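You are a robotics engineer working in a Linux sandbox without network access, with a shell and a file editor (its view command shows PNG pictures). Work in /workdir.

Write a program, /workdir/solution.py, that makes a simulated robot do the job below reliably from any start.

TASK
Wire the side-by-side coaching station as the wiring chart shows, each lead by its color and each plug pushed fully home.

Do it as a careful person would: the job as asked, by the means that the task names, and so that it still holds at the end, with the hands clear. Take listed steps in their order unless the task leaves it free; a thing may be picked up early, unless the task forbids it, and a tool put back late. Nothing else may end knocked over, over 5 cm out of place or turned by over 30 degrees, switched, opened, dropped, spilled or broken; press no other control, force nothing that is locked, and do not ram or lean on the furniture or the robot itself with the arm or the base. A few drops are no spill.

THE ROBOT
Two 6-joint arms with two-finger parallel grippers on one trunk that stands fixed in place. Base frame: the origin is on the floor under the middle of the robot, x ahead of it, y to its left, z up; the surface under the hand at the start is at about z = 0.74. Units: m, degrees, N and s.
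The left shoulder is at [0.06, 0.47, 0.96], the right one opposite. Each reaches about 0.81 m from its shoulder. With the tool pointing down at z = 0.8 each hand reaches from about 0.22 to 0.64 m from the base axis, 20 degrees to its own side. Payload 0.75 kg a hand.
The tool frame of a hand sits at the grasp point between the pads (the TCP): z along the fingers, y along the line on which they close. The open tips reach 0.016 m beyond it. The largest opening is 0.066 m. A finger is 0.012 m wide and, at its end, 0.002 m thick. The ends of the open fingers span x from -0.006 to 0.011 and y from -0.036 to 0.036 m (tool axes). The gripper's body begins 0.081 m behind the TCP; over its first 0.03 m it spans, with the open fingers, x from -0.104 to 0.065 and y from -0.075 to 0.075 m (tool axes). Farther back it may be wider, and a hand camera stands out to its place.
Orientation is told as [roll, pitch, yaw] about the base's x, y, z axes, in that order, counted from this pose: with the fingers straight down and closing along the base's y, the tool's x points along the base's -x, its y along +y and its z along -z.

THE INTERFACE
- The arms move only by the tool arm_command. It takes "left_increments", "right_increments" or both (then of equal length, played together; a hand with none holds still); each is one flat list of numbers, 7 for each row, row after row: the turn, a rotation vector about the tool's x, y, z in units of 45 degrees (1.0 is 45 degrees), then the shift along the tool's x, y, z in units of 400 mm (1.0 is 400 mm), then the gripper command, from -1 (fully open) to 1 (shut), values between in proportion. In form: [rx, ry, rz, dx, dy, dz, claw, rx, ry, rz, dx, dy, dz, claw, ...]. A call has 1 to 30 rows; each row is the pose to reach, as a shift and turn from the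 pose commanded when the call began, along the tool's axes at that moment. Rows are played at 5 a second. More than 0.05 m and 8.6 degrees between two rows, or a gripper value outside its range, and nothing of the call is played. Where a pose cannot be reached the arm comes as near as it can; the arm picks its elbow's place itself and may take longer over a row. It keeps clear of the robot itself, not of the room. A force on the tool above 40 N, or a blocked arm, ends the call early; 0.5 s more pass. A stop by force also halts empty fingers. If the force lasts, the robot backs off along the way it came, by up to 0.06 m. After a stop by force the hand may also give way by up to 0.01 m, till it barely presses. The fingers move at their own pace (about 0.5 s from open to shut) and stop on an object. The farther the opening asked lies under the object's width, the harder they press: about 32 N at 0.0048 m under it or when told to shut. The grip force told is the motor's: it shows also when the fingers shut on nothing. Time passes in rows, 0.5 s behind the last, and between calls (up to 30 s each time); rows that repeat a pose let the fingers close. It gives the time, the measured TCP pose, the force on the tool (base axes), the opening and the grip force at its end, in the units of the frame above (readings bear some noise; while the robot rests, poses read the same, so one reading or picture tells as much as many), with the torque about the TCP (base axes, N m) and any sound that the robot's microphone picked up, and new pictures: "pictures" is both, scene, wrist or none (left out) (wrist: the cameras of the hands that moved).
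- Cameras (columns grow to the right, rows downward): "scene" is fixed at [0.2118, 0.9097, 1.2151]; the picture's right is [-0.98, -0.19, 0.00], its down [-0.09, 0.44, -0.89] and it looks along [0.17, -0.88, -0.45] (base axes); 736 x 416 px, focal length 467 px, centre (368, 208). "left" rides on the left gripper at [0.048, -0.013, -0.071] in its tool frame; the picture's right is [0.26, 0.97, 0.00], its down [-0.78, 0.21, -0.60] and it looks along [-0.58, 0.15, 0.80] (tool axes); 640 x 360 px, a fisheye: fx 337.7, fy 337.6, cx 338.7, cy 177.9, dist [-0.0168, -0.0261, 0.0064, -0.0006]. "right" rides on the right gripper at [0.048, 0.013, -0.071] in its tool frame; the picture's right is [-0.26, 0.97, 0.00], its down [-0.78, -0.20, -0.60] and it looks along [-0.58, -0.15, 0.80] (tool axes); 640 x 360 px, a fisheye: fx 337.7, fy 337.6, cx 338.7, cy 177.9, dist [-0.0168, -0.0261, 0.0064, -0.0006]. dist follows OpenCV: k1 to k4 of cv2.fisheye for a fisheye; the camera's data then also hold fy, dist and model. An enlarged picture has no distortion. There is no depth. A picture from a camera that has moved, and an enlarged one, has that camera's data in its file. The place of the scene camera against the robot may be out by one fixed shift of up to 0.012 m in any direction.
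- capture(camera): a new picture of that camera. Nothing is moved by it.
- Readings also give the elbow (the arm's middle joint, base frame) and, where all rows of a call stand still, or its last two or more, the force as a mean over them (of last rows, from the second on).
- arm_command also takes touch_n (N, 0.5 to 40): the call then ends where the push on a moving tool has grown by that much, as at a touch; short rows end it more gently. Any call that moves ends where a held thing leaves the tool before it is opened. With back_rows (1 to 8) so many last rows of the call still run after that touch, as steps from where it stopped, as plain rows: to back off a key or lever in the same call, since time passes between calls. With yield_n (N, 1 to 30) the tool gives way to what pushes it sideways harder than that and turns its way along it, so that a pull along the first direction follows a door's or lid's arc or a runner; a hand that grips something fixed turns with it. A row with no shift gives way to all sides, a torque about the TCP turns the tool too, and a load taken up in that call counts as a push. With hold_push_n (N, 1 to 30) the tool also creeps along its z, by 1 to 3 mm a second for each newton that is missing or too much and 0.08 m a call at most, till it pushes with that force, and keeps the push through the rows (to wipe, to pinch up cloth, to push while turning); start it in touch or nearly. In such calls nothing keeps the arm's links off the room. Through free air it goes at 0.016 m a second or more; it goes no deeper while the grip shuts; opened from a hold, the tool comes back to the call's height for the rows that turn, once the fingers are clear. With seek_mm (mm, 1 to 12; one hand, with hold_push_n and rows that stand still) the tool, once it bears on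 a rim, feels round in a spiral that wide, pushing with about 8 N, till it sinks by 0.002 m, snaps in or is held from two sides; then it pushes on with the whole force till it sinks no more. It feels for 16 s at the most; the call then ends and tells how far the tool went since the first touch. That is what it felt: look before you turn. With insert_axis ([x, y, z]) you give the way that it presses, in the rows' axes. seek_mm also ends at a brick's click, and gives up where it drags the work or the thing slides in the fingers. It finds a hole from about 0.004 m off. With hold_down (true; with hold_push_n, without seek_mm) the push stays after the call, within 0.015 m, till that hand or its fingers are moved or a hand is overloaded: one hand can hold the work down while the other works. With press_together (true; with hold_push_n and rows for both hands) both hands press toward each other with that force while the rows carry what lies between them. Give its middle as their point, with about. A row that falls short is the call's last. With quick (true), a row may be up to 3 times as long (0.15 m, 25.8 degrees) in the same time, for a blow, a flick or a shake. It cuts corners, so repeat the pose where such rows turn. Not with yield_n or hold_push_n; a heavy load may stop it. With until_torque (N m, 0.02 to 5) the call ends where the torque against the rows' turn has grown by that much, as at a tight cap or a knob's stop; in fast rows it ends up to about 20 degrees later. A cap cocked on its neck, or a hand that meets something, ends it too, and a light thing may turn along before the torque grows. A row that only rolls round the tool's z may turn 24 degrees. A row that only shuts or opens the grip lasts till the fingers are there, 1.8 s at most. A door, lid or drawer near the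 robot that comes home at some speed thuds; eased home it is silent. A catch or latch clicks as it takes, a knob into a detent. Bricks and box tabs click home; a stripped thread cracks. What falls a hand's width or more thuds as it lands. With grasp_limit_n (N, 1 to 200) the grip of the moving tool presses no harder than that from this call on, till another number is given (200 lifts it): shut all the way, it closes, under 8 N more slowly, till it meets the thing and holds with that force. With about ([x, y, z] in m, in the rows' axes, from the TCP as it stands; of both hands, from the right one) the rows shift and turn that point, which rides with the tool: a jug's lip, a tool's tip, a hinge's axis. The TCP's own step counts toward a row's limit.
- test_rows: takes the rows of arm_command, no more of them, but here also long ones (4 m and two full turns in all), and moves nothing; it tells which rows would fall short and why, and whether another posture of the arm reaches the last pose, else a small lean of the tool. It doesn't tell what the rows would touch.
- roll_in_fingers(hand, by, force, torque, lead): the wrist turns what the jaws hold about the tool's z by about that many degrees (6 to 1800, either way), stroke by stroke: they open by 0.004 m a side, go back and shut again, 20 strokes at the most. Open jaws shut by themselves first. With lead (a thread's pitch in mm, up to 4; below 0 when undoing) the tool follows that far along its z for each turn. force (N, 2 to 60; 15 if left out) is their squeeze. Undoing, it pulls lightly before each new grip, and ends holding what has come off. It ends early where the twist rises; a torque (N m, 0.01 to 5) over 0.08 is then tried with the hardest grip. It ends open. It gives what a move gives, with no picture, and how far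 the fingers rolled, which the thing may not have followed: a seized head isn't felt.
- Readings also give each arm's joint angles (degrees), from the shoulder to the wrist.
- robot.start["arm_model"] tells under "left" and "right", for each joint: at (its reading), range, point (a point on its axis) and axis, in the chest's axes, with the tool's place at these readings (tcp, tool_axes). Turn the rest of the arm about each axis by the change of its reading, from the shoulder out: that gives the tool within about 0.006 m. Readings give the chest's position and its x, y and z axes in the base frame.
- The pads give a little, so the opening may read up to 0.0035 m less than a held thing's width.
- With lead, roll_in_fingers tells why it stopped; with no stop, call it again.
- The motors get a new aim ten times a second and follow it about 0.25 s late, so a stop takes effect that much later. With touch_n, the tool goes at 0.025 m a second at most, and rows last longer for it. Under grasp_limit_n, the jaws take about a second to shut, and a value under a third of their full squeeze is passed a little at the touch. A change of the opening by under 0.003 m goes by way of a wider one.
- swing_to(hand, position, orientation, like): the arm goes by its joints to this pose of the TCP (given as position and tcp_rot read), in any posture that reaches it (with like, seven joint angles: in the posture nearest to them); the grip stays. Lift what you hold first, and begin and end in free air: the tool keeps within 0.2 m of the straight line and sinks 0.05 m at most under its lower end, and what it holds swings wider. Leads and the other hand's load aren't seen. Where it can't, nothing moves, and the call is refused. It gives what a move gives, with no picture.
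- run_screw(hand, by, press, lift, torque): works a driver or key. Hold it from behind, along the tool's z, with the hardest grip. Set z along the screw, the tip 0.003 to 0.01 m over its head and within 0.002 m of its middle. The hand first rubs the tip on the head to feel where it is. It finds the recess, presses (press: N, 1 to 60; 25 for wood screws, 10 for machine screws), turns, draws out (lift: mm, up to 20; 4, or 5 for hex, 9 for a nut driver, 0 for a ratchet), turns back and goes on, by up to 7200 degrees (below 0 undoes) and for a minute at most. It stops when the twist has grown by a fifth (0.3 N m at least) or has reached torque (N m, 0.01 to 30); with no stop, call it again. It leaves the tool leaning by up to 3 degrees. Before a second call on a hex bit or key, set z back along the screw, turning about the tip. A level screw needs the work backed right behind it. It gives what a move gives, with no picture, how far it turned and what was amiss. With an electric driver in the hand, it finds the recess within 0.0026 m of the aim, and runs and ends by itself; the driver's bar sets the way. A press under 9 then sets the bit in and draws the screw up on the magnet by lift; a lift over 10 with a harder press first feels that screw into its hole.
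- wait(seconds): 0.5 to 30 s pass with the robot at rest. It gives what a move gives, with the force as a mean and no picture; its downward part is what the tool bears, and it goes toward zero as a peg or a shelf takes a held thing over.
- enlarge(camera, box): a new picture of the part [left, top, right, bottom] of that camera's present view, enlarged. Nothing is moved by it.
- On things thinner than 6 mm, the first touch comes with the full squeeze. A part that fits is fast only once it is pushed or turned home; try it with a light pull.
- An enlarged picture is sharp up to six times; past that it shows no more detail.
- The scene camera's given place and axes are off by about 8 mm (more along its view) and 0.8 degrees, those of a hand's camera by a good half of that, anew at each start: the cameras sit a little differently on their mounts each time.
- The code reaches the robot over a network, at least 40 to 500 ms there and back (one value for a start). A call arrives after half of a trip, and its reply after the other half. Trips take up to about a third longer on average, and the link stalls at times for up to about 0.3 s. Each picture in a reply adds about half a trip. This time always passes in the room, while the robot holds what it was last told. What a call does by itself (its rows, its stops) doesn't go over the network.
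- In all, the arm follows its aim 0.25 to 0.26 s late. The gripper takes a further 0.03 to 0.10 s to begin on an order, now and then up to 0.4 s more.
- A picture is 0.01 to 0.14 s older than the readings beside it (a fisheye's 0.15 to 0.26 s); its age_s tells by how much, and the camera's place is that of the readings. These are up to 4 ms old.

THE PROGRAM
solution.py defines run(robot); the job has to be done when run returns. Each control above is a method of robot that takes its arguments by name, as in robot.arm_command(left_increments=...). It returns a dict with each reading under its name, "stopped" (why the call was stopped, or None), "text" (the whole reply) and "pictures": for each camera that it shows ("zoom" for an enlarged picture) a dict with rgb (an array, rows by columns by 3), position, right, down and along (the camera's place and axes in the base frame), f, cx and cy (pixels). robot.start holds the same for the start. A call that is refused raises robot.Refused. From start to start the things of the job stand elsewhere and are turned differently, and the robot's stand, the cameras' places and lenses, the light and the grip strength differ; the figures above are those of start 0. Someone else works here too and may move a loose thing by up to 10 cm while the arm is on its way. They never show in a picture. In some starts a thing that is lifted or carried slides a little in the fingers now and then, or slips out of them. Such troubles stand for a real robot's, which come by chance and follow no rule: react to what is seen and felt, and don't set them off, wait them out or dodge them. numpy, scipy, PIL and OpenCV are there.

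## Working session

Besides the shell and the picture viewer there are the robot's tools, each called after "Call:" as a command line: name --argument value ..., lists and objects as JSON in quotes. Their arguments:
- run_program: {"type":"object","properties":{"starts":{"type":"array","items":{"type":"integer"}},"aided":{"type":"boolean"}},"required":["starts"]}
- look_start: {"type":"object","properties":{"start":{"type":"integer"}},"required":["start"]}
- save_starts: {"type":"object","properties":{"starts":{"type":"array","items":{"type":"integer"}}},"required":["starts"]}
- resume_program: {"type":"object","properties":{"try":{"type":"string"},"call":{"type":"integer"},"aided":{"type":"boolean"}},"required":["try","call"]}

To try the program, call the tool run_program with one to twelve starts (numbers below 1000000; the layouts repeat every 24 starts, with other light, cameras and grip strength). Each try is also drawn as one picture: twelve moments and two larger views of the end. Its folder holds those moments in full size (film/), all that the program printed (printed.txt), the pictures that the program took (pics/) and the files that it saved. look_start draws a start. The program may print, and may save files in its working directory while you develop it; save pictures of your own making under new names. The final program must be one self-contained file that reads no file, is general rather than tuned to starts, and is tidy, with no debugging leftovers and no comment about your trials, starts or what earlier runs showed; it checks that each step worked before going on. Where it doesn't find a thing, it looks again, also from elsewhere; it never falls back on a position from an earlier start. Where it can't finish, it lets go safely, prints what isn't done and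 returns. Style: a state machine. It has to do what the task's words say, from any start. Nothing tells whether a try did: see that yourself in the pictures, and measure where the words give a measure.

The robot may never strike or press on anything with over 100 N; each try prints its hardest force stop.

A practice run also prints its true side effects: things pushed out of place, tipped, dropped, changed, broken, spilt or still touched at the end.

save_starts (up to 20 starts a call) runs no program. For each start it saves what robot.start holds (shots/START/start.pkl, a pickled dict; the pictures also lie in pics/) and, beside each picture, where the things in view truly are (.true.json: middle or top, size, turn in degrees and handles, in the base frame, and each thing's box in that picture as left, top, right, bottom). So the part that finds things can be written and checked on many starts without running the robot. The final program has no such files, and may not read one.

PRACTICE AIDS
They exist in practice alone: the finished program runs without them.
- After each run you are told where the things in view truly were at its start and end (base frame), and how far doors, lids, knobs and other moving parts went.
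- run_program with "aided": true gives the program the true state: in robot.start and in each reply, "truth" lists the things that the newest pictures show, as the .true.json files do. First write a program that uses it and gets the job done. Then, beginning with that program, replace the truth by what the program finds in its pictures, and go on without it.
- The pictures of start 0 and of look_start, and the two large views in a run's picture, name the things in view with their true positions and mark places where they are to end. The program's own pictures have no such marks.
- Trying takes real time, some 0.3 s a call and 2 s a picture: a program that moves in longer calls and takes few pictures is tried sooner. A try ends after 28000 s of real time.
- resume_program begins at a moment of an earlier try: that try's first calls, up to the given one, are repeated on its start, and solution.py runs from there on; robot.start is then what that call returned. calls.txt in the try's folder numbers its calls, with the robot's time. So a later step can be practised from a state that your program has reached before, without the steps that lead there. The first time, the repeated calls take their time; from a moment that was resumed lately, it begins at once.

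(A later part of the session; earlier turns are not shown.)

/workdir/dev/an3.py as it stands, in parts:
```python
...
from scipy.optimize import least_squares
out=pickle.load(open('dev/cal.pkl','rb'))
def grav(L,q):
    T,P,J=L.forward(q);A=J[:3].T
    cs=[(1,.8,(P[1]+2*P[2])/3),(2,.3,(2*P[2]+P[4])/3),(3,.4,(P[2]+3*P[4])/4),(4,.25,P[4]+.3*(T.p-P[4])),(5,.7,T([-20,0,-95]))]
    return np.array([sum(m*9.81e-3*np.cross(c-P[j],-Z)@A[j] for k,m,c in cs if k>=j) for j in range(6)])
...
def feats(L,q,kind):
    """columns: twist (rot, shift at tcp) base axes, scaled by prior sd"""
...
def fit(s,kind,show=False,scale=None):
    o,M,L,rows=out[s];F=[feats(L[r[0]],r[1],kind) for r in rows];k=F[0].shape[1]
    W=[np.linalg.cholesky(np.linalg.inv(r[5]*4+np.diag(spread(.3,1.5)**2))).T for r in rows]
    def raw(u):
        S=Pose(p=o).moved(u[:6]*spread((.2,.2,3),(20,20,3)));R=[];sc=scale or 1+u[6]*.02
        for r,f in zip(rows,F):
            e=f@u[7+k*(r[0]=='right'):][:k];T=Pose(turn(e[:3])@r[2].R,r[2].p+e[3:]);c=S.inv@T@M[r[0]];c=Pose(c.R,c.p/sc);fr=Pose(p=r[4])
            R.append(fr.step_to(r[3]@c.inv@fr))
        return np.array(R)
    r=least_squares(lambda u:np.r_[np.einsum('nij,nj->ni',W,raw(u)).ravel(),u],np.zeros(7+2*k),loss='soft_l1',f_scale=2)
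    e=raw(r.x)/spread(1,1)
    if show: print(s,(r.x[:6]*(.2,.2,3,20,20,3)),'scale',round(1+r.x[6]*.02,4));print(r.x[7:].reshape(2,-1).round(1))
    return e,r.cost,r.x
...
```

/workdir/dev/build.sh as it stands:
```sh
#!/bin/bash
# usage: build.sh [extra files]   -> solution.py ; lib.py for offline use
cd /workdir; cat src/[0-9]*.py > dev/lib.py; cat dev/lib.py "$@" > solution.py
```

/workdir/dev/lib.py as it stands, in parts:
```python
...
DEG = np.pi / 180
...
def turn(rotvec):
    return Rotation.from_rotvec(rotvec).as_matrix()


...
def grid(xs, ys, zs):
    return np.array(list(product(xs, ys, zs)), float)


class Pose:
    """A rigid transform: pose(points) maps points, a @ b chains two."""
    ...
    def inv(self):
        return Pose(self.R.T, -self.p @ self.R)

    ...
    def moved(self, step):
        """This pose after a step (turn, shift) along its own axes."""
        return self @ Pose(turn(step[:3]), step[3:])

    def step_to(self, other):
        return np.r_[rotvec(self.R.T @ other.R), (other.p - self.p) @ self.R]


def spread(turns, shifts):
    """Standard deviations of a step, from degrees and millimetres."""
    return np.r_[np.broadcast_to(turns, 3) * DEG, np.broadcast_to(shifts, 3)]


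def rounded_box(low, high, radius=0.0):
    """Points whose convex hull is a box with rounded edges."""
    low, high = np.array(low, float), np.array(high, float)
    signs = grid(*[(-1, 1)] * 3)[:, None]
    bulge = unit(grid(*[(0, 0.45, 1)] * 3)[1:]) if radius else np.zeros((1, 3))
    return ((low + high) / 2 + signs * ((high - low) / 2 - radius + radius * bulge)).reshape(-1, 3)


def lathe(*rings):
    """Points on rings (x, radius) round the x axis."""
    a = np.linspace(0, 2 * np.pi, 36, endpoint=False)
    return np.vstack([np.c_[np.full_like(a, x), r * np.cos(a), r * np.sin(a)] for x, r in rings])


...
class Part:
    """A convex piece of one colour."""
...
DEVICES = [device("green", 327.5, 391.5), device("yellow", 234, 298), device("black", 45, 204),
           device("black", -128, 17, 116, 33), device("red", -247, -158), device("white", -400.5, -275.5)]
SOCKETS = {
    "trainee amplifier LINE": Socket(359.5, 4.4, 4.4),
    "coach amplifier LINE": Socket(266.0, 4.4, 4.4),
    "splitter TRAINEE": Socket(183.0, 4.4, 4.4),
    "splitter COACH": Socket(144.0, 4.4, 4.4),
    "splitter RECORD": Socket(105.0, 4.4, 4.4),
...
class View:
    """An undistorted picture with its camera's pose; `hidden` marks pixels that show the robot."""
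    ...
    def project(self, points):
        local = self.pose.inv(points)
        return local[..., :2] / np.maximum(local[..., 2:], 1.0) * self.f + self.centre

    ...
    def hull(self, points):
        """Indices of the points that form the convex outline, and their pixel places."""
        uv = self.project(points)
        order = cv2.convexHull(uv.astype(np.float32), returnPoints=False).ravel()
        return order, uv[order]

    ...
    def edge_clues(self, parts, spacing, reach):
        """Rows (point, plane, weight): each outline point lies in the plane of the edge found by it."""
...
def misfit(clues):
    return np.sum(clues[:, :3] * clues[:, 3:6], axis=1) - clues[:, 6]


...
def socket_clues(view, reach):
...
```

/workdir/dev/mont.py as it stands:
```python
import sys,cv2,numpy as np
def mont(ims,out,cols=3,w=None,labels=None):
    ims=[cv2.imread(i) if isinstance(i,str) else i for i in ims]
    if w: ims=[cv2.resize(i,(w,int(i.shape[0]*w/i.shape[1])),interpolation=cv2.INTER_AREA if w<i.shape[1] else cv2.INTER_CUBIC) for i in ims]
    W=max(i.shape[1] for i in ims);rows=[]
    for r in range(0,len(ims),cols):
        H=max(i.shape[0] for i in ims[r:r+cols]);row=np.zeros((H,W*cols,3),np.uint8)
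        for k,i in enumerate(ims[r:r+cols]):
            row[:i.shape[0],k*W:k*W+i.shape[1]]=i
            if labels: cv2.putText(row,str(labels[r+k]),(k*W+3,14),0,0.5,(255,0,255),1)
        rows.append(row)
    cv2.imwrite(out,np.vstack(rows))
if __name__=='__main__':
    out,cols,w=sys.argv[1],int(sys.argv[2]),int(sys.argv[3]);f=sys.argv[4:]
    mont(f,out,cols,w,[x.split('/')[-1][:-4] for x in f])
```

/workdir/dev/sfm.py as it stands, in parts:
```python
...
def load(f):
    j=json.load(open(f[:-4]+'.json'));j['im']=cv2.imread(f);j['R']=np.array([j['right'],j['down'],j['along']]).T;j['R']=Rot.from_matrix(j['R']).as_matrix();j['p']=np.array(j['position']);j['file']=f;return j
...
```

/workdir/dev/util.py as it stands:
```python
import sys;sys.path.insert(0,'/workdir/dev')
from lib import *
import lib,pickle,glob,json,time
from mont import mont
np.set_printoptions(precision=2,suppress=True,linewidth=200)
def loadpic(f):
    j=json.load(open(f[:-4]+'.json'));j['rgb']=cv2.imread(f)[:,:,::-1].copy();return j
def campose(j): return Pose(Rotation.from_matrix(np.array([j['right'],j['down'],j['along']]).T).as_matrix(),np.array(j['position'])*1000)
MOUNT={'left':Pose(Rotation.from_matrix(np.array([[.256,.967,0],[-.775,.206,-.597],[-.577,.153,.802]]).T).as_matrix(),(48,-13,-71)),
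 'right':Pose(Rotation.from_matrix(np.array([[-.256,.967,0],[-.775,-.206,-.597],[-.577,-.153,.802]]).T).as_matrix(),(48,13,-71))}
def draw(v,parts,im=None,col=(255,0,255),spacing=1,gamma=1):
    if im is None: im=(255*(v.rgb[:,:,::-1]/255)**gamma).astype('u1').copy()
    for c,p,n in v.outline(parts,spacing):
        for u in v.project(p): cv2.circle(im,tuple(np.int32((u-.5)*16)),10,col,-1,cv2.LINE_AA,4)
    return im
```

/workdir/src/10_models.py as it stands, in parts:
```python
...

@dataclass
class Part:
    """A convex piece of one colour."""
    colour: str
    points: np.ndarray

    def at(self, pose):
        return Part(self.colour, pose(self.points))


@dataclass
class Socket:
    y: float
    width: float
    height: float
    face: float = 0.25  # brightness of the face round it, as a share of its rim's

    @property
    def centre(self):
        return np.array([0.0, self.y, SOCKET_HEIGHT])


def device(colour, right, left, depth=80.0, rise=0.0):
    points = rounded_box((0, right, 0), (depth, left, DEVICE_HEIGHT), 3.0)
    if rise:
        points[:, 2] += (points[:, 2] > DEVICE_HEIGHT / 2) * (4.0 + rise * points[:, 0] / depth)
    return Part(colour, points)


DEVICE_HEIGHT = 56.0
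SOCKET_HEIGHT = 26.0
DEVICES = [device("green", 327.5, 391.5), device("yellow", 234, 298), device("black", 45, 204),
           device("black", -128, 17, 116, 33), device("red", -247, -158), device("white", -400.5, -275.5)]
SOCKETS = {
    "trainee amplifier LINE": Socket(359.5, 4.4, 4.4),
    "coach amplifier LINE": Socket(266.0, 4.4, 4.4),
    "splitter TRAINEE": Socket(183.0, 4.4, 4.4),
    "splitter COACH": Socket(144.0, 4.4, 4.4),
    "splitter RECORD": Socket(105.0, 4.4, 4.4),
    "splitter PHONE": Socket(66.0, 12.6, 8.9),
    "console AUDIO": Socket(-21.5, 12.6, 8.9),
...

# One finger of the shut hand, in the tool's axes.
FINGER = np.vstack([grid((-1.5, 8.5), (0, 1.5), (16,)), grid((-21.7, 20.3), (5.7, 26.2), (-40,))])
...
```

```bash
cd /workdir && cat > dev/t1.py <<'E'
from an3 import *
for s in (0,8):
    e,c,x=fit(s,'g',True,1.02)
    for r,ee in zip(out[s][3],e): print(r[0][0],(r[1]/DEG).round(),r[4].round(),ee.round(1),(np.sqrt(np.diag(r[5]))/spread(1,1)).round(2)[:3],grav(out[s][2][r[0]],r[1])[3:].round(2))
E
python dev/t1.py; cat dev/stat.py
```

```text
0 [-0.03  0.54 -0.46  7.07 -9.27  4.6 ] scale 1.0
[[ 0.2  0.1 -0.2  0.  -0.3 -3.  -0.   0.2 -0.2 -0.2 -0. ]
 [-1.  -0.3 -0.3  1.2  2.3 -2.1  0.3 -0.5  1.   0.8  0. ]]
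l [ 18.  -9. 127.  -0.  60.   8.] [-10. 395.  26.] [-0.7  1.8 -0.5 -0.4 -0.1  0.7] [0.11 0.17 0.09] [0.02 0.17 0.  ]
l [ 46.  -4. 128. -10.  47.  42.] [ -2. 266.  26.] [ 0.  -1.   0.3 -0.9 -0.6  0.7] [0.08 0.1  0.1 ] [0.16 0.25 0.  ]
l [ 53.  10. 104.  -5.  58.  36.] [  5. 139.  26.] [-0.3 -1.8  0.1 -0.1  0.   0.4] [0.05 0.1  0.06] [0.13 0.22 0.  ]
l [55. 22. 87. -3. 63. 17.] [ 8. 18. 26.] [ 0.2 -1.5  0.2  0.4  0.3  0.4] [0.03 0.09 0.03] [ 0.07  0.25 -0.  ]
l [ 47.  21. 112.  39.  20. -57.] [   4. -112.   26.] [ 0.4 -0.2 -0.2  1.5 -1.2 -1.6] [0.02 0.1  0.03] [-0.17  0.33 -0.  ]
l [57. 38. 54. -0. 85.  2.] [  6. -80.  26.] [-0.3  0.7 -0.1  1.2  0.5 -0.9] [0.03 0.14 0.02] [ 0.01  0.18 -0.  ]
l [ 57.  33.  87.  18.  31. -31.] [ -33. -227.   26.] [ 0.5  0.6  0.1 -2.9  5.4  2.4] [0.05 0.11 0.07] [-0.15  0.49  0.  ]
l [ 68.  51.  14.  -2. 104.   7.] [  -6. -262.   45.] [-0.7  0.7 -0.6 -0.3  1.5  0.4] [0.05 0.13 0.04] [ 0.05  0.3  -0.  ]
l [ 35.  12. 125.  47.  24. -76.] [-12.  18.  26.] [ 0.5 -2.8  0.   1.4 -0.9 -1.7] [0.01 0.06 0.02] [-0.22  0.13  0.  ]
l [ 33.  11. 105.   6.  58. -40.] [ -2. 118.  26.] [-1.2  1.2 -0.7  0.5 -1.5 -0.9] [0.02 0.13 0.01] [-0.14  0.2   0.  ]
l [ 36.  10. 107.  -3.  62.  68.] [-16. 339.  26.] [ 1.   0.8  1.1 -1.4 -0.7  1.8] [0.15 0.16 0.09] [ 0.14  0.06 -0.  ]
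l [39. 26. 83.  2. 70. 88.] [ -8. 263.  26.] [-0.   0.7  0.4 -1.6 -0.5  1.5] [0.06 0.15 0.03] [0.1  0.01 0.  ]
l [ 65. -14. 131. -15.  51.  49.] [-11. 167.  26.] [-0.1 -1.1  0.   1.1 -0.6 -1.2] [0.04 0.08 0.05] [ 0.23  0.26 -0.  ]
l [ 77.  -3. 114. -17.  58.  60.] [-4. 66. 26.] [ 0.  -1.   0.1  0.9  0.  -1.4] [0.02 0.07 0.04] [ 0.3  0.2 -0. ]
r [ 18.  -9. 127.  -0.  60.   7.] [ -11. -386.   26.] [ 0.4  1.1  0.1 -1.5 -3.   1. ] [0.08 0.13 0.08] [0.02 0.17 0.  ]
r [ 46.  -4. 128. -10.  46.  42.] [  -6. -255.   26.] [ 0.5  1.   0.4 -4.1 -0.2  2.2] [0.05 0.08 0.05] [ 0.16  0.24 -0.  ]
r [ 53.  10. 105.  -5.  58.  35.] [   4. -130.   26.] [ 0.4 -1.3  0.2  1.6  1.  -1.1] [0.05 0.11 0.06] [0.13 0.22 0.  ]
r [55. 22. 87. -3. 63. 16.] [10. -8. 26.] [ 0.1  0.9 -0.1  1.3  0.4 -0.4] [0.03 0.11 0.03] [ 0.07  0.25 -0.  ]
r [ 47.  21. 112.  39.  20. -58.] [ -0. 107.  26.] [ 0.3 -1.2  0.5  2.4  4.  -1.3] [0.06 0.12 0.06] [-0.17  0.32 -0.  ]
r [56. 38. 53. -0. 85.  1.] [ 9. 87. 26.] [ 0.5  0.7 -0.   2.   1.   0.4] [0.03 0.13 0.02] [ 0.01  0.18 -0.  ]
r [ 57.  34.  85.  18.  32. -31.] [-30. 245.  26.] [ 0.7  1.1  0.3 -1.5  0.9  2.9] [0.06 0.12 0.07] [-0.16  0.49  0.  ]
r [ 68.  51.  18.  -2. 100.   7.] [  5. 287.  31.] [-0.1  1.3 -0.1  0.4 -4.4 -6.6] [0.05 0.15 0.03] [ 0.04  0.3  -0.  ]
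r [ 34.  13. 124.  52.  24. -82.] [ 1. -1. 26.] [-0.3 -1.7  0.1  1.1  1.1 -3.6] [0.05 0.11 0.04] [-0.23  0.09 -0.  ]
r [ 32.  13. 105.   7.  56. -42.] [   3. -113.   26.] [-0.5 -0.8 -0.3 -2.2 -0.3  1.7] [0.03 0.12 0.02] [-0.15  0.19  0.  ]
r [ 36.  11. 108.  -3.  60.  67.] [ -19. -322.   26.] [ 0.2  0.5 -0.1 -0.6  0.2  3. ] [0.09 0.12 0.07] [0.14 0.07 0.  ]
r [39. 26. 85.  2. 68. 87.] [ -14. -243.   26.] [-0.5  0.7 -0.4  0.8  2.1  2.5] [0.05 0.13 0.03] [0.1  0.02 0.  ]
r [ 64. -14. 132. -15.  48.  48.] [ -13. -159.   26.] [-0.2 -2.1 -0.5 -1.3  0.1 -2.6] [0.05 0.08 0.07] [0.22 0.27 0.  ]
r [ 76.  -3. 116. -18.  56.  60.] [-12. -57.  26.] [ 0.4 -1.4  0.5  4.   0.3 -3.2] [0.03 0.07 0.04] [0.29 0.21 0.  ]
8 [-0.05  1.05  0.01  8.26 -0.96  2.29] scale 1.0
[[-0.1  0.4 -0.3  0.3 -0.2  0.4  0.  -0.3  0.2  0.2 -0. ]
 [ 0.4  0.2 -0.4 -1.1 -0.7 -0.7 -0.1  0.7  0.5 -0.4  0. ]]
l [ 45.  -4. 127. -10.  46.  42.] [  5. 372.  26.] [-0.5  1.6 -0.6 -1.7 -0.8  0.3] [0.09 0.15 0.09] [0.15 0.25 0.  ]
l [ 52.  11. 104.  -5.  58.  35.] [ 11. 245.  26.] [ 0.1 -1.5  0.1 -0.3 -0.6  0.3] [0.06 0.1  0.05] [0.13 0.22 0.  ]
l [55. 23. 86. -2. 63. 16.] [ 14. 120.  26.] [ 0.3 -1.6  0.2 -0.3  0.4  0.6] [0.03 0.08 0.03] [0.06 0.25 0.  ]
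l [ 46.  21. 111.  39.  21. -58.] [ 17. -24.  26.] [ 0.3  0.7 -0.   0.7 -0.  -1. ] [0.01 0.08 0.02] [-0.18  0.32 -0.  ]
l [56. 39. 51.  0. 87.  1.] [20. 17. 26.] [-0.1  1.2 -0.   0.5  0.9 -1. ] [0.02 0.11 0.01] [0.   0.19 0.  ]
l [ 57.  33.  86.  19.  31. -32.] [ -17. -156.   26.] [-0.  -0.5 -0.5  1.8 -1.3 -1.3] [0.03 0.13 0.04] [-0.16  0.49  0.  ]
l [67. 49. 20. -1. 99.  6.] [   4. -169.   52.] [-0.6  1.  -0.4  1.6  1.6  0.1] [0.03 0.13 0.02] [0.03 0.32 0.  ]
l [ 35.  12. 107.  -2.  60.  65.] [-11. 444.  26.] [ 0.4  1.   0.5 -2.5 -1.8  4. ] [0.32 0.25 0.2 ] [0.13 0.08 0.  ]
l [38. 27. 84.  3. 68. 86.] [ -8. 365.  26.] [-0.5  0.4  0.1 -0.7 -2.   2.8] [0.11 0.2  0.06] [0.09 0.03 0.  ]
l [ 63. -14. 133. -15.  47.  46.] [ -2. 270.  26.] [ 0.1 -1.   0.1 -0.6 -0.6 -0.8] [0.04 0.09 0.05] [0.21 0.29 0.  ]
l [ 76.  -4. 116. -17.  55.  58.] [  7. 168.  26.] [ 0.  -1.3 -0.1  1.4 -0.4 -1.3] [0.04 0.08 0.06] [0.29 0.23 0.  ]
r [ 18.  -8. 126.  -0.  60.   7.] [  -7. -274.   26.] [ 0.1  1.3  0.  -5.4 -1.2  6.7] [0.07 0.11 0.06] [0.02 0.17 0.  ]
r [ 46.  -3. 127. -11.  46.  42.] [   2. -144.   26.] [ 0.7 -1.2  0.3 -1.1  0.3  0. ] [0.06 0.12 0.07] [ 0.16  0.24 -0.  ]
r [ 52.  12. 103.  -6.  58.  35.] [ 11. -16.  26.] [-0.1 -1.2 -0.2  0.3  0.2 -0.7] [0.05 0.1  0.05] [ 0.13  0.21 -0.  ]
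r [55. 23. 86. -3. 63. 17.] [  9. 105.  26.] [-0.  -1.4 -0.   0.6 -0.3 -0.9] [0.04 0.09 0.04] [ 0.08  0.25 -0.  ]
r [ 46.  22. 111.  38.  20. -58.] [-13. 204.  26.] [ 0.1  1.2  0.4  1.7  1.2 -1.6] [0.07 0.15 0.06] [-0.17  0.31 -0.  ]
r [56. 40. 51. -1. 86.  1.] [  9. 202.  26.] [ 0.2  1.9  0.2  0.3 -1.  -1.3] [0.08 0.16 0.05] [ 0.01  0.18 -0.  ]
r [ 57.  34.  86.  18.  32. -31.] [-42. 335.  26.] [-0.1  1.3  0.3  1.  -0.6 -0.8] [0.09 0.16 0.11] [-0.15  0.48  0.  ]
r [ 68.  50.  18.  -2. 100.   6.] [ -4. 392.  36.] [ 0.7  0.3  0.3 -0.1 -0.4  5.6] [0.07 0.18 0.06] [ 0.04  0.31 -0.  ]
r [ 34.  15. 124.  50.  24. -81.] [-11. 103.  26.] [-0.  -1.1  0.5  4.   3.9 -2.9] [0.07 0.13 0.07] [-0.23  0.1  -0.  ]
r [ 32.  14. 104.   6.  56. -42.] [-3. -4. 26.] [ 0.3 -0.8  0.3 -0.2  0.4  0.6] [0.08 0.13 0.05] [-0.15  0.19  0.  ]
r [ 36.  12. 107.  -3.  60.  66.] [ -13. -214.   26.] [ 0.3  0.9 -0.1 -4.4  3.4  5.1] [0.05 0.1  0.04] [ 0.14  0.06 -0.  ]
r [38. 27. 84.  2. 68. 87.] [  -3. -140.   26.] [-0.3  1.5 -0.3 -0.5  1.6 -0.3] [0.06 0.15 0.02] [0.1  0.02 0.  ]
r [ 63. -13. 132. -15.  48.  47.] [-13. -48.  26.] [ 0.1 -1.   0.1  1.9  0.8 -2.1] [0.05 0.08 0.06] [ 0.22  0.26 -0.  ]
r [ 75.  -3. 116. -17.  56.  58.] [ 0. 56. 26.] [ 0.  -0.8 -0.1  1.  -0.1 -1.5] [0.02 0.07 0.03] [0.29 0.22 0.  ]
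from util import *
from scipy.optimize import least_squares
lib.FINGER[:]=[(16,-1,9,1.6),(-40,-12,22,23)]
V,P,R,o=pickle.load(open('dev/sfmc0.pkl','rb'));S=Pose(R,o*1000+[0,0,10]);W=[]
def mk(f,pose):
    j=loadpic(f);v=View(j,MOUNT['left' if j['right'][0]<0 else 'right']);v.hide(fingers(66),6);v.pose=pose;return v
def focus(v):
    d=v.pose.R[:,2];t=np.clip(((np.array([0,0,26])-v.pose.p)*[1,0,1])@d,50,500);return np.array([0,v.pose.p[1]+t*d[1],26])
for a in V:
    v=mk(a['file'],S.inv@Pose(a['R'],a['p']*1000));ok=locate_view(v,focus(v),6) is not None;print(int(ok),end='')
    if ok:W.append(v)
S=Pose(turn([0,0,-.04]),(571,35,740));t=time.time()
for f in sorted(glob.glob(f'runs/005_start17/pics/*zoom.png')):
    v=mk(f,S.inv@campose(loadpic(f)));ok=locate_view(v,focus(v),14) is not None;print(int(ok),end='')
    if ok:W.append(v)
print(time.time()-t)
so=list(SOCKETS.values())
x0=np.r_[[s.y for s in so],np.ravel([[d.points[:,1].min(),d.points[:,1].max()] for d in DEVICES]),26,54,80,130,32,4]
def build(x):
    lib.DEVICE_HEIGHT=x[26];D=[device(d.colour,x[13+2*i],x[14+2*i],x[28] if i==3 else x[27],x[29] if i==3 else 0) for i,d in enumerate(DEVICES)]
    D[3].points[:,2]+=(D[3].points[:,2]>30)*(x[30]-4);return D
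for it in range(4):
    C=[]
    for v in W:
        locate_view(v,focus(v),3);e=v.edge_clues(DEVICES,2,[3,2,1,1][it]);s=socket_clues(v,4);C.append((e,s))
    def warp(e,s,x):
        e=e.copy();s=s.copy();k=np.argmin(abs(s[:,1:2]-x0[:13]),1);s[:,1]=x[k];s[:,2]=x[25]
        i=np.argmax((e[:,1:2]>x0[13:25:2]-1)&(e[:,1:2]<x0[14:26:2]+1),1);u=(e[:,1]-x0[13+2*i])/(x0[14+2*i]-x0[13+2*i]);e[:,1]=x[13+2*i]*(1-u)+u*x[14+2*i]
        u=e[:,0]/x0[27+(i==3)];e[:,0]=u*x[27+(i==3)];h=lambda x:x[26]+(i==3)*(x[30]+u*x[29]);e[:,2]*=h(x)/h(x0);return np.vstack([e,s])
    def res(x):
        r=[(x[:31]-x0)*.02,[(x[:13].mean()-x0[:13].mean())*10,(x[0]-x[12]-738)*30]]
        for n,(e,s) in enumerate(C):
            c=warp(e,s,x);F=Pose(p=focus(W[n]));c[:,:3]=F.moved(x[31+6*n:37+6*n]*[.01,.01,.01,1,1,1])(F.inv(c[:,:3]));m=misfit(c);r+=[m*np.sqrt(c[:,7])/(1+(m/[.6,.4,.2,.2][it])**2*(c[:,7]<2))**.4,x[31+6*n:37+6*n]*.01]
        return np.concatenate(r)
    x=np.r_[x0,np.zeros(6*len(W))]
    for k in range(5):
        r=res(x);J=np.array([(res(x+1e-4*d)-r)/1e-4 for d in np.eye(len(x))]).T;x=x-np.linalg.lstsq(J,r)[0]
    x0=x[:31];print(x0,np.median(abs(r)))
    DEVICES[:]=build(x0);lib.SOCKET_HEIGHT=x0[25]
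    for s,y in zip(so,x0):s.y=y
pickle.dump(W,open('dev/W.pkl','wb'))
mont([draw(v,DEVICES,spacing=2) for v in [W[i] for i in (1,3,10,11,20,-3)]],'v/a.png',3,560)
```

```bash
cd /workdir && sed -i 's/np.diag(spread(.3,1.5)\*\*2)/np.diag(spread(RS,1.5)**2)/; s/^out=pickle/RS=(.5,2,.5)\nout=pickle/' dev/an3.py && cat > dev/t1.py <<'E'
from an3 import *
ims=[]
for s,idx in ((8,(0,1,3,7,8,20)),(0,(24,25,8))):
    e,c,x=fit(s,'g',False,1.02)
    for i in idx:
        r=out[s][3][i];fr=Pose(p=(0,r[4][1],26));v=View(r[6],fr@Pose(turn(-e[i,1]*DEG*Y))@fr.inv@r[3]);v.hidden=r[7];print(e[i])
        im=draw(v,DEVICES,spacing=3,gamma=.7);c=v.project(fr.p+(30,0,0)).astype(int).clip(130,510);ims.append(im[c[1]-110:c[1]+110,c[0]-130:c[0]+130][::-1,::-1].copy())
mont(ims,'v/a.png',3,520)
E
python dev/t1.py
```

```text
[-0.48  0.72 -0.65 -1.67 -0.58  0.07]
[ 0.07 -2.33  0.05 -0.25 -0.43  0.27]
[ 0.21 -0.08 -0.    0.6  -0.09 -0.86]
[ 0.39  0.1   0.47 -2.59 -1.53  3.45]
[-0.51 -0.46  0.03 -0.69 -1.74  2.34]
[ 0.31 -1.74  0.33 -0.59  0.45  0.56]
[ 0.38  0.01 -0.   -0.68  0.07  2.6 ]
[-0.35  0.24 -0.26  0.83  1.78  1.97]
[ 0.45 -3.45  0.04  1.5  -0.82 -1.41]
```

View /workdir/v/a.png

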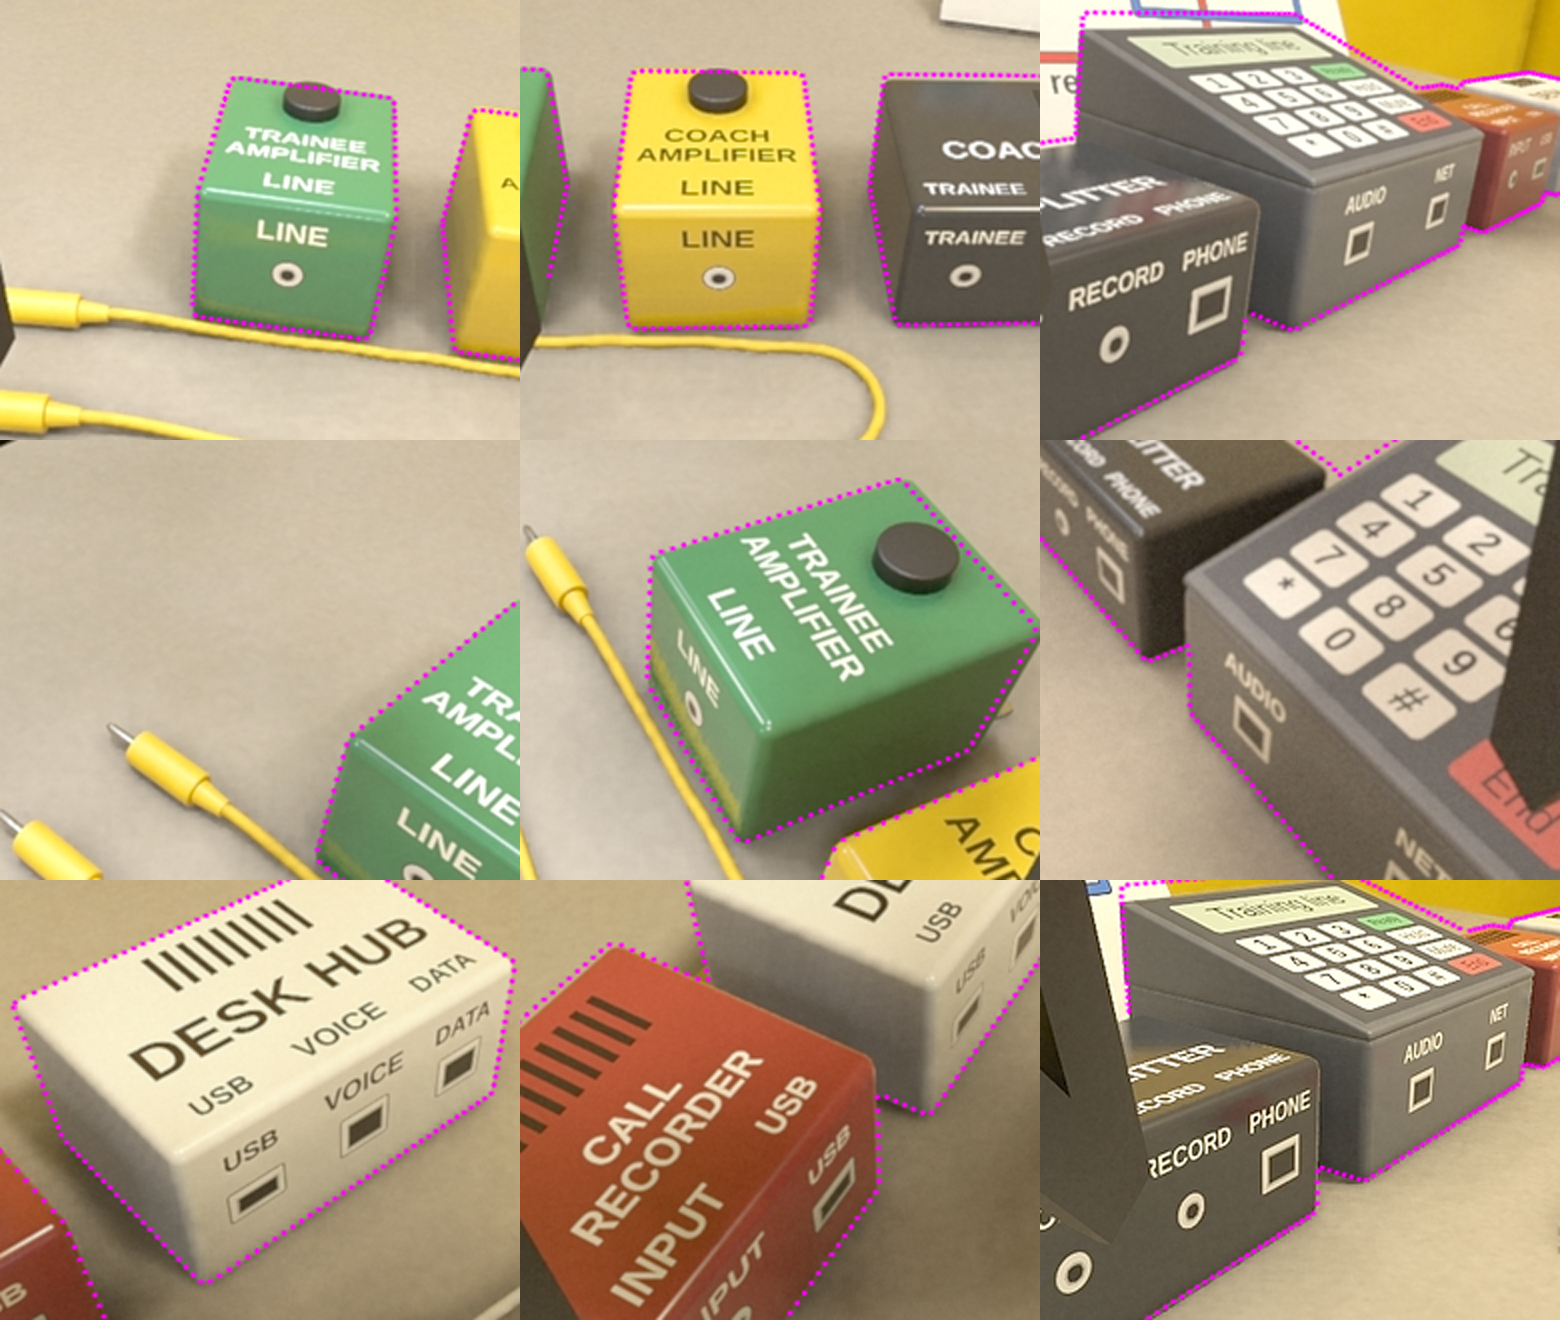

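```bash
cd /workdir && cat > dev/stat.py <<'E'
from an3 import *
so=list(SOCKETS.values())
x0=np.r_[[s.y for s in so],np.ravel([[d.points[:,1].min(),d.points[:,1].max()] for d in DEVICES]),25.5,55,80,80,116,80,80,59,88,3,0]*1.02
for s in so: s.width,s.height={4.4:(4.5,4.5),12.6:(12.7,9),12.9:(13,5.5)}[s.width]
def build(x):
    D=[Part(d.colour,rounded_box((x[35],x[13+2*i],0),(x[27+max(i-1,0)],x[14+2*i],x[26]),x[34])) for i,d in enumerate(DEVICES)]
    D[3].points=np.vstack([D[3].points,grid((x[35]+1,),(x[19]+1,x[20]-1),(x[32],)),grid((x[29]-1,),(x[19]+1,x[20]-1),(x[33],))]);return D
def setx(x):
    DEVICES[:]=build(x);lib.SOCKET_HEIGHT=x[25]
    for s,y in zip(so,x):s.y=y
setx(x0);V=[];U={};kind='gbt'
for s in out:
    e,c,u=fit(s,kind,False,1.02);U[s]=u
    for r,ee in zip(out[s][3],e):
        if abs(ee[3:]).max()>8 or abs(ee[[0,2]]).max()>1.5: continue
        fr=Pose(p=(0,r[4][1],26));P=fr@Pose(turn(-ee[1]*DEG*Y))@fr.inv@r[3];v=View(r[6],Pose(P.R,P.p*1.02));v.hidden=r[7]
        V.append((s,r,v,feats(out[s][2][r[0]],r[1],kind),fr))
k=V[0][3].shape[1];nu=7+2*k;nx=len(x0);ss=list(out)
def kres(s,r,pose,f,fr,u):
    S=Pose(p=out[s][0]).moved(u[:6]*spread((.2,.2,3),(20,20,3)));e=f@u[7+k*(r[0]=='right'):][:k];c=S.inv@Pose(turn(e[:3])@r[2].R,r[2].p+e[3:])@out[s][1][r[0]]
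    return fr.step_to(pose@c.inv@fr)
for it,reach in enumerate((3,3,2,2,1.5,1,1,.8)):
    N=nx+nu*len(ss);H=np.zeros((N,N));g=np.zeros(N);back=[];KR=[];ER=[]
    P0=np.vstack([d.points for d in DEVICES]);dP=np.array([np.vstack([d.points for d in build(x0+1e-3*e)])-P0 for e in np.eye(nx)])/1e-3;own=np.concatenate([[i]*len(d.points) for i,d in enumerate(DEVICES)])
    for s,r,v,f,fr in V:
        e=v.edge_clues(DEVICES,3,reach);sc=socket_clues(v,4);del v.image;c=np.vstack([e,sc]);m=misfit(c);nz=reach/5
        w=c[:,7]/(1+(m/(2*nz))**2*(c[:,7]<2))**2/(3*nz)**2;ER.append(m[len(e):])
        Jx=np.zeros((len(c),N));i=np.argmax((e[:,1:2]>x0[13:25:2]-1)&(e[:,1:2]<x0[14:26:2]+1),1)
        for d in set(i):
            o,uv=v.hull(DEVICES[d].points);o=np.flatnonzero(own==d)[o];A=P0[o];B=np.roll(A,-1,0);rows=np.flatnonzero(i==d);p=e[rows,None,:3]
            t=np.clip(((p-A)*(B-A)).sum(2)/((B-A)**2).sum(1),0,1);j=np.linalg.norm(A+t[...,None]*(B-A)-p,axis=2).argmin(1);t=t[np.arange(len(j)),j][:,None]
            Jx[rows,:nx]=np.einsum('knc,nc->nk',dP[:,o[j]]*(1-t)+dP[:,np.roll(o,-1)[j]]*t,e[rows,3:6])
        kk=np.argmin(abs(sc[:,1:2]-x0[:13]),1);Jx[len(e)+np.arange(len(sc)),kk]=sc[:,4];Jx[len(e):,25]=sc[:,5]
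        Jp=np.c_[np.cross(fr.inv(c[:,:3]),c[:,3:6]),c[:,3:6]]
        u=U[s];kr=kres(s,r,v.pose,f,fr,u);KR.append(kr/spread(1,1));Ju=np.zeros((6,N));a=nx+nu*ss.index(s)
        Ju[:,a:a+nu]=np.array([kres(s,r,v.pose,f,fr,u+1e-4*d)-kr for d in np.eye(nu)]).T/1e-4
        sg=spread(.3,1.5);J1=np.vstack([Jx,Ju]);J2=np.vstack([Jp,-np.eye(6)]);w=np.r_[w,1/sg**2/(1+(kr/sg/2)**2)];m=np.r_[m,kr]
        Ci=np.linalg.inv(J2.T*w@J2);B=J2.T*w@J1;b=J2.T@(w*m);H+=J1.T*w@J1-B.T@Ci@B;g+=J1.T@(w*m)-B.T@Ci@b;back.append((Ci,B,b))
    H[np.arange(N),np.arange(N)]+=np.r_[np.full(nx,.01),np.ones(N-nx)];g[nx:]+=np.concatenate([U[s] for s in ss]);H[:13,:13]+=100
    d=-np.linalg.solve(H,g);x0=x0+d[:nx];setx(x0)
    for i,s in enumerate(ss): U[s]=U[s]+d[nx+nu*i:][:nu]
    for (s,r,v,f,fr),(Ci,B,b) in zip(V,back): v.pose=fr@fr.moved(-Ci@(b+B@d)).inv@v.pose
    print(1.48*np.median(np.abs(KR),0),np.std(np.concatenate(ER)).round(3),x0[0]-x0[12],x0[25:],flush=True)
print(x0[:13],np.diff(x0[:13]),x0[13:25],x0[14:26:2]-x0[13:25:2])
for s in ss: print(s,U[s][:6]*(.2,.2,3,20,20,3)+np.r_[0,0,0,out[s][0]])
o2={s:(*out[s][:3],[(r[0],r[1],r[2],v.pose,fr.p,r[5],r[6],r[7]) for s2,r,v,f,fr in V if s2==s]) for s in ss}
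pickle.dump(o2,open('dev/cal2.pkl','wb'))
E
time python dev/stat.py
```

```text
[0.37 0.   0.32 1.16 1.05 1.26] 0.315 748.5067393507579 [ 27.85  57.79  83.76  80.06 119.76  80.26  80.66  60.08  89.25   4.33   0.27]
[0.09 0.07 0.08 0.31 0.43 0.4 ] 0.11 747.9948598211597 [ 28.2   58.33  84.38  79.71 120.04  79.98  80.45  60.07  89.2    4.78   0.23]
[0.07 0.07 0.06 0.28 0.37 0.36] 0.102 747.536245562266 [ 28.25  58.42  84.49  79.62 120.05  79.91  80.39  60.03  89.18   4.9    0.23]
[0.07 0.08 0.06 0.31 0.41 0.39] 0.094 747.5877963325763 [ 28.27  58.46  84.55  79.63 120.1   79.92  80.41  60.04  89.2    4.95   0.23]
[0.07 0.08 0.06 0.31 0.41 0.39] 0.092 747.2845799772315 [ 28.23  58.43  84.54  79.58 120.06  79.89  80.38  59.99  89.18   4.94   0.24]
[0.07 0.08 0.06 0.35 0.47 0.42] 0.088 746.5487866460285 [ 28.15  58.34  84.47  79.5  119.95  79.81  80.31  59.89  89.1    4.9    0.25]
[0.07 0.08 0.06 0.37 0.52 0.44] 0.115 745.860160001875 [ 28.1   58.24  84.4   79.45 119.86  79.75  80.24  59.81  89.02   4.87   0.26]
[0.07 0.08 0.06 0.38 0.57 0.46] 0.108 744.5374098582339 [ 28.02  58.11  84.25  79.33 119.65  79.62  80.1   59.68  88.87   4.83   0.26]
[ 363.86  269.65  185.46  145.81  106.12   66.45  -23.    -92.57 -185.89 -227.64 -301.22 -340.97 -380.67] [-94.21 -84.2  -39.65 -39.68 -39.67 -89.45 -69.57 -93.32 -41.75 -73.58 -39.74 -39.71] [ 331.61  396.24  237.12  302.33   44.13  207.69 -132.31   16.85 -251.35 -162.19 -403.29 -278.74] [ 64.63  65.21 163.57 149.17  89.17 124.55]
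0 [ -0.03   0.05  -0.72 472.16 -15.28 741.23]
17 [  0.03   0.05  -0.94 577.72  29.94 741.39]
21 [  0.01   0.06   0.   428.05  35.91 740.96]
8 [   0.03    0.06    0.05  481.64 -112.82  741.12]
9 [  0.01   0.05  -0.18 527.16  38.   741.31]
6 [  0.03   0.     0.44 580.46  41.75 740.09]
real	1m19.015s
user	2m25.280s
sys	0m4.310s
```

```bash
cd /workdir && python - <<'E'
s=open('dev/stat.py').read()
s=s.replace("H[:13,:13]+=100","H[0,0]+=1e7;g[0]+=1e7*(x0[0]-366);H[12,12]+=1e7;g[12]+=1e7*(x0[12]+384)")
open('dev/stat.py','w').write(s)
E
python dev/stat.py | tail -8; cat > dev/t1.py <<'E'
import an3
from an3 import *
out.update(pickle.load(open('dev/cal2.pkl','rb')))
for s in out:
    out[s][3][:]=[(*r[:5],np.diag(spread(.1,.4)**2-spread(1e-3,1.5)**2)/4,None,None) for r in out[s][3]]
an3.RS=1e-3
for kind in ('','g','gs','gb','gt','gk','gl','gbt'):
    R=[fit(s,kind,scale=1) for s in out];e=np.vstack([r[0] for r in R]);print(kind.ljust(9),1.48*np.median(abs(e),0),np.array([r[1] for r in R]).round())
    if kind in('g','gs'): u=np.vstack([r[2][7:].reshape(2,-1) for r in R]);print(u.mean(0),'\n',u.std(0))
    if kind=='g':print(u*np.r_[[2]*6,.3,.3,1,1,3])
E
python dev/t1.py
```

```text
[0.06 0.09 0.06 0.27 0.33 0.37] 0.115 749.9999988166946 [ 28.21  58.52  84.87  79.89 120.51  80.2   80.69  60.09  89.5    4.85   0.27]
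[ 366.    271.08  186.25  146.3   106.33   66.38  -23.7   -93.77 -187.76 -229.82 -303.95 -343.99 -384.  ] [-94.92 -84.83 -39.94 -39.97 -39.96 -90.08 -70.07 -93.99 -42.06 -74.13 -40.04 -40.01] [ 333.51  398.61  238.3   303.99   43.91  208.65 -133.8    16.43 -253.71 -163.9  -406.79 -281.3 ] [ 65.1   65.69 164.74 150.23  89.81 125.49]
0 [ -0.03   0.02  -0.72 474.81 -14.83 740.43]
17 [  0.03   0.03  -1.01 579.58  30.16 740.98]
21 [  0.02   0.03   0.03 430.31  36.85 739.96]
8 [   0.03    0.03    0.09  483.96 -112.55  740.25]
9 [  0.01   0.01  -0.2  529.04  38.52 740.41]
6 [  0.02  -0.03   0.37 582.14  41.86 739.42]
          [0.3  0.14 0.09 0.46 0.63 0.41] [342. 191. 102. 195. 224. 128.]
g         [0.21 0.12 0.09 0.5  0.47 0.4 ] [304. 151.  82. 137. 183. 101.]
[-0.06  0.03 -0.2   0.19 -0.04 -0.15 -0.02  0.37  0.76  0.39 -0.43] 
 [0.37 0.25 0.25 0.83 1.04 1.38 0.1  0.66 0.34 0.47 0.54]
[[ 0.81 -0.37  0.04 -0.09 -1.1  -5.6   0.01  0.12  0.29  0.15 -0.09]
 [-1.53 -0.68  0.32  2.21  4.1  -3.35  0.05 -0.12  0.76  0.95 -0.62]
 [-0.32 -0.54 -0.4   3.4  -1.93  1.5  -0.01  0.16  0.96 -0.11 -1.22]
 [-0.84 -0.07 -0.01 -0.49  4.32  4.93  0.04 -0.25  1.29  0.72 -4.62]
 [-0.44  0.23 -0.17  1.55 -0.51  3.4  -0.01  0.05  0.25  1.03 -0.22]
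 [ 0.34  0.38 -0.31 -1.51 -0.23 -0.6   0.    0.08  0.44  0.31  0.55]
 [-0.07  0.93 -1.35  0.4  -1.09  1.03 -0.02  0.24  0.59  0.73 -0.34]
 [ 0.74  0.8  -0.83 -2.09 -1.6  -1.26 -0.04  0.19  1.16  0.04 -0.03]
 [ 0.03 -0.15 -0.74  0.47 -0.52 -1.14 -0.02  0.23  0.59  0.34 -0.06]
 [-1.04 -0.42 -0.09  2.15  1.07 -0.83  0.01  0.03  1.26  0.59 -2.91]
 [-0.1   0.01 -1.15  0.69 -1.58  0.75 -0.06  0.6   0.79 -0.7  -1.84]
 [ 0.98  0.49 -0.03 -2.01 -1.84 -2.49 -0.04  0.05  0.71  0.66 -3.97]]
gs        [0.2  0.1  0.09 0.44 0.48 0.42] [299. 146.  76. 120. 173.  93.]
[-0.06  0.02 -0.19  0.18 -0.08 -0.14 -0.02  0.41  0.4   0.22 -0.2   0.01 -0.07  0.13  0.18 -0.56] 
 [0.37 0.22 0.25 0.84 1.02 1.38 0.11 0.7  0.82 0.38 0.23 0.08 0.08 0.25 0.41 0.66]
gb        [0.18 0.11 0.09 0.43 0.49 0.41] [277. 133.  78. 121. 167.  97.]
gt        [0.09 0.09 0.06 0.32 0.29 0.27] [217.  89.  43.  82. 109.  80.]
gk        [0.16 0.12 0.08 0.45 0.35 0.28] [232. 115.  74.  97. 161.  79.]
gl        [0.19 0.11 0.11 0.44 0.42 0.29] [287. 141.  79. 119. 178.  82.]
gbt       [0.06 0.08 0.06 0.26 0.28 0.32] [204.  82.  40.  72. 102.  78.]
```

```bash
cd /workdir && python - <<'E'
s=open('src/10_models.py').read()
a=s.index('def device(');b=s.index('# One finger')
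s=s[:a]+'''@dataclass
class Shape:
    """A plug: its body lies behind x = 0, with the boot behind that, and its metal tip ahead."""
    body: tuple  # length, width, height
    tip: tuple
    round: bool

    def parts(self, colour):
        length, width, height = self.body
        boot = lathe((-length, 3.9), (-length - BOOT_LENGTH, 2.6))
        if self.round:
            radius, pin = width / 2, self.tip[1] / 2
            body = lathe((-length, radius - 1), (1 - length, radius), (-1, radius), (0, radius - 1))
            tip = lathe((0, pin), (self.tip[0] - 1.5, pin), (self.tip[0], pin / 2))
        else:
            body = rounded_box((-length, -width / 2, -height / 2), (0, width / 2, height / 2), 1.5)
            tip = grid((0, 1), (-0.5, 0.5), (-0.5, 0.5)) * self.tip
        return [Part(colour, body), Part(colour, boot), Part("metal", tip)]


def device(colour, right, left, depth, desk=0.0):
    """A box on the table; `desk` is the height of a sloping top at its back."""
    points = rounded_box((0.2, right, 0), (depth, left, DEVICE_HEIGHT), 4.8)
    if desk:
        sides = (right + 1, left - 1)
        points = np.vstack([points, grid((1.2,), sides, (60,)), grid((depth - 1,), sides, (desk,))])
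    return Part(colour, points)


DEVICE_HEIGHT = 58.5
SOCKET_HEIGHT = 28.2
DEVICES = [device("green", 333.3, 398.7, 85), device("yellow", 238.3, 303.8, 85), device("black", 43.6, 208.4, 80),
           device("black", -134, 16, 120.4, 89.5), device("red", -254, -164, 80), device("white", -406.7, -281.3, 80.5)]
SOCKETS = {
    "trainee amplifier LINE": Socket(366, 4.5, 4.5),
    "coach amplifier LINE": Socket(271, 4.5, 4.5),
    "splitter TRAINEE": Socket(186, 4.5, 4.5),
    "splitter COACH": Socket(146, 4.5, 4.5),
    "splitter RECORD": Socket(106, 4.5, 4.5),
    "splitter PHONE": Socket(66, 12.7, 9.0),
    "console AUDIO": Socket(-24, 12.7, 9.0),
    "console NET": Socket(-94, 12.7, 9.0),
    "recorder INPUT": Socket(-188, 4.5, 4.5),
    "recorder USB": Socket(-230, 13.0, 5.5),
    "hub USB": Socket(-304, 13.0, 5.5, 1.0),
    "hub VOICE": Socket(-344, 12.7, 9.0, 1.0),
    "hub DATA": Socket(-384, 12.7, 9.0, 1.0),
}

BOOT_LENGTH = 10.0
JACK = Shape((26, 12, 12), (14, 3.5, 3.5), True)
MODULAR = Shape((24, 15, 13), (15, 11.7, 8), False)
USB = Shape((23, 16, 10), (12, 12, 4.5), False)
SHAPES = {"green": JACK, "yellow": JACK, "red": JACK, "black": MODULAR, "blue": MODULAR, "white": USB}

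'''+s[b:]
open('src/10_models.py','w').write(s)
E
dev/build.sh; cat > dev/t1.py <<'E'
from util import *
out=pickle.load(open('dev/cal2.pkl','rb'))
ST={0:(-.72,474.81,-14.83),17:(-1.01,579.58,30.16),21:(.03,430.31,36.85),8:(.09,483.96,-112.55),9:(-.2,529.04,38.52),6:(.37,582.14,41.86)}
j=json.load(open('shots/0/pics/000_scene.true.json'));print(str(j)[:700])
import collections
zs=collections.Counter()
for s in range(24):
    j=json.load(open(f'shots/{s}/pics/000_scene.true.json'))
    for t in (j['things'] if isinstance(j,dict) else j):
        if 'plug' in t['name']: zs[t['name'],tuple(t['size']),t.get('middle',t.get('top'))[2]]+=1
print(zs)
E
python dev/t1.py
```

```text
{'time_s': 0.0, 'things': [{'name': 'green lead', 'centre': [0.347, 0.335, 0.745], 'corners': [[0.345, 0.249, 0.743], [0.396, 0.267, 0.742], [0.338, 0.447, 0.746], [0.293, 0.43, 0.746]], 'top_z': 0.75, 'box': [333, 271, 386, 352]}, {'name': 'green plug', 'centre': [0.285, 0.452, 0.746], 'size': [0.012, 0.012, 0.05], 'yaw': 20.0, 'tilt': 90, 'foot_top_z': [0.74, 0.752], 'box': [381, 348, 394, 377]}, {'name': 'green plug', 'centre': [0.33, 0.469, 0.746], 'size': [0.012, 0.012, 0.05], 'yaw': 20.0, 'tilt': 90, 'foot_top_z': [0.74, 0.752], 'box': [346, 352, 357, 382]}, {'name': 'black lead', 'centre': [0.317, -0.029, 0.743], 'corners': [[0.315, -0.123, 0.745], [0.364, 0.076, 0.746], [0.317, 0.08,Traceback (most recent call last):
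  File "/workdir/dev/t1.py", line 10, in <module>
    if 'plug' in t['name']: zs[t['name'],tuple(t['size']),t.get('middle',t.get('top'))[2]]+=1
                                                          ~~~~~~~~~~~~~~~~~~~~~~~~~~~~^^^
TypeError: 'NoneType' object is not subscriptable
```

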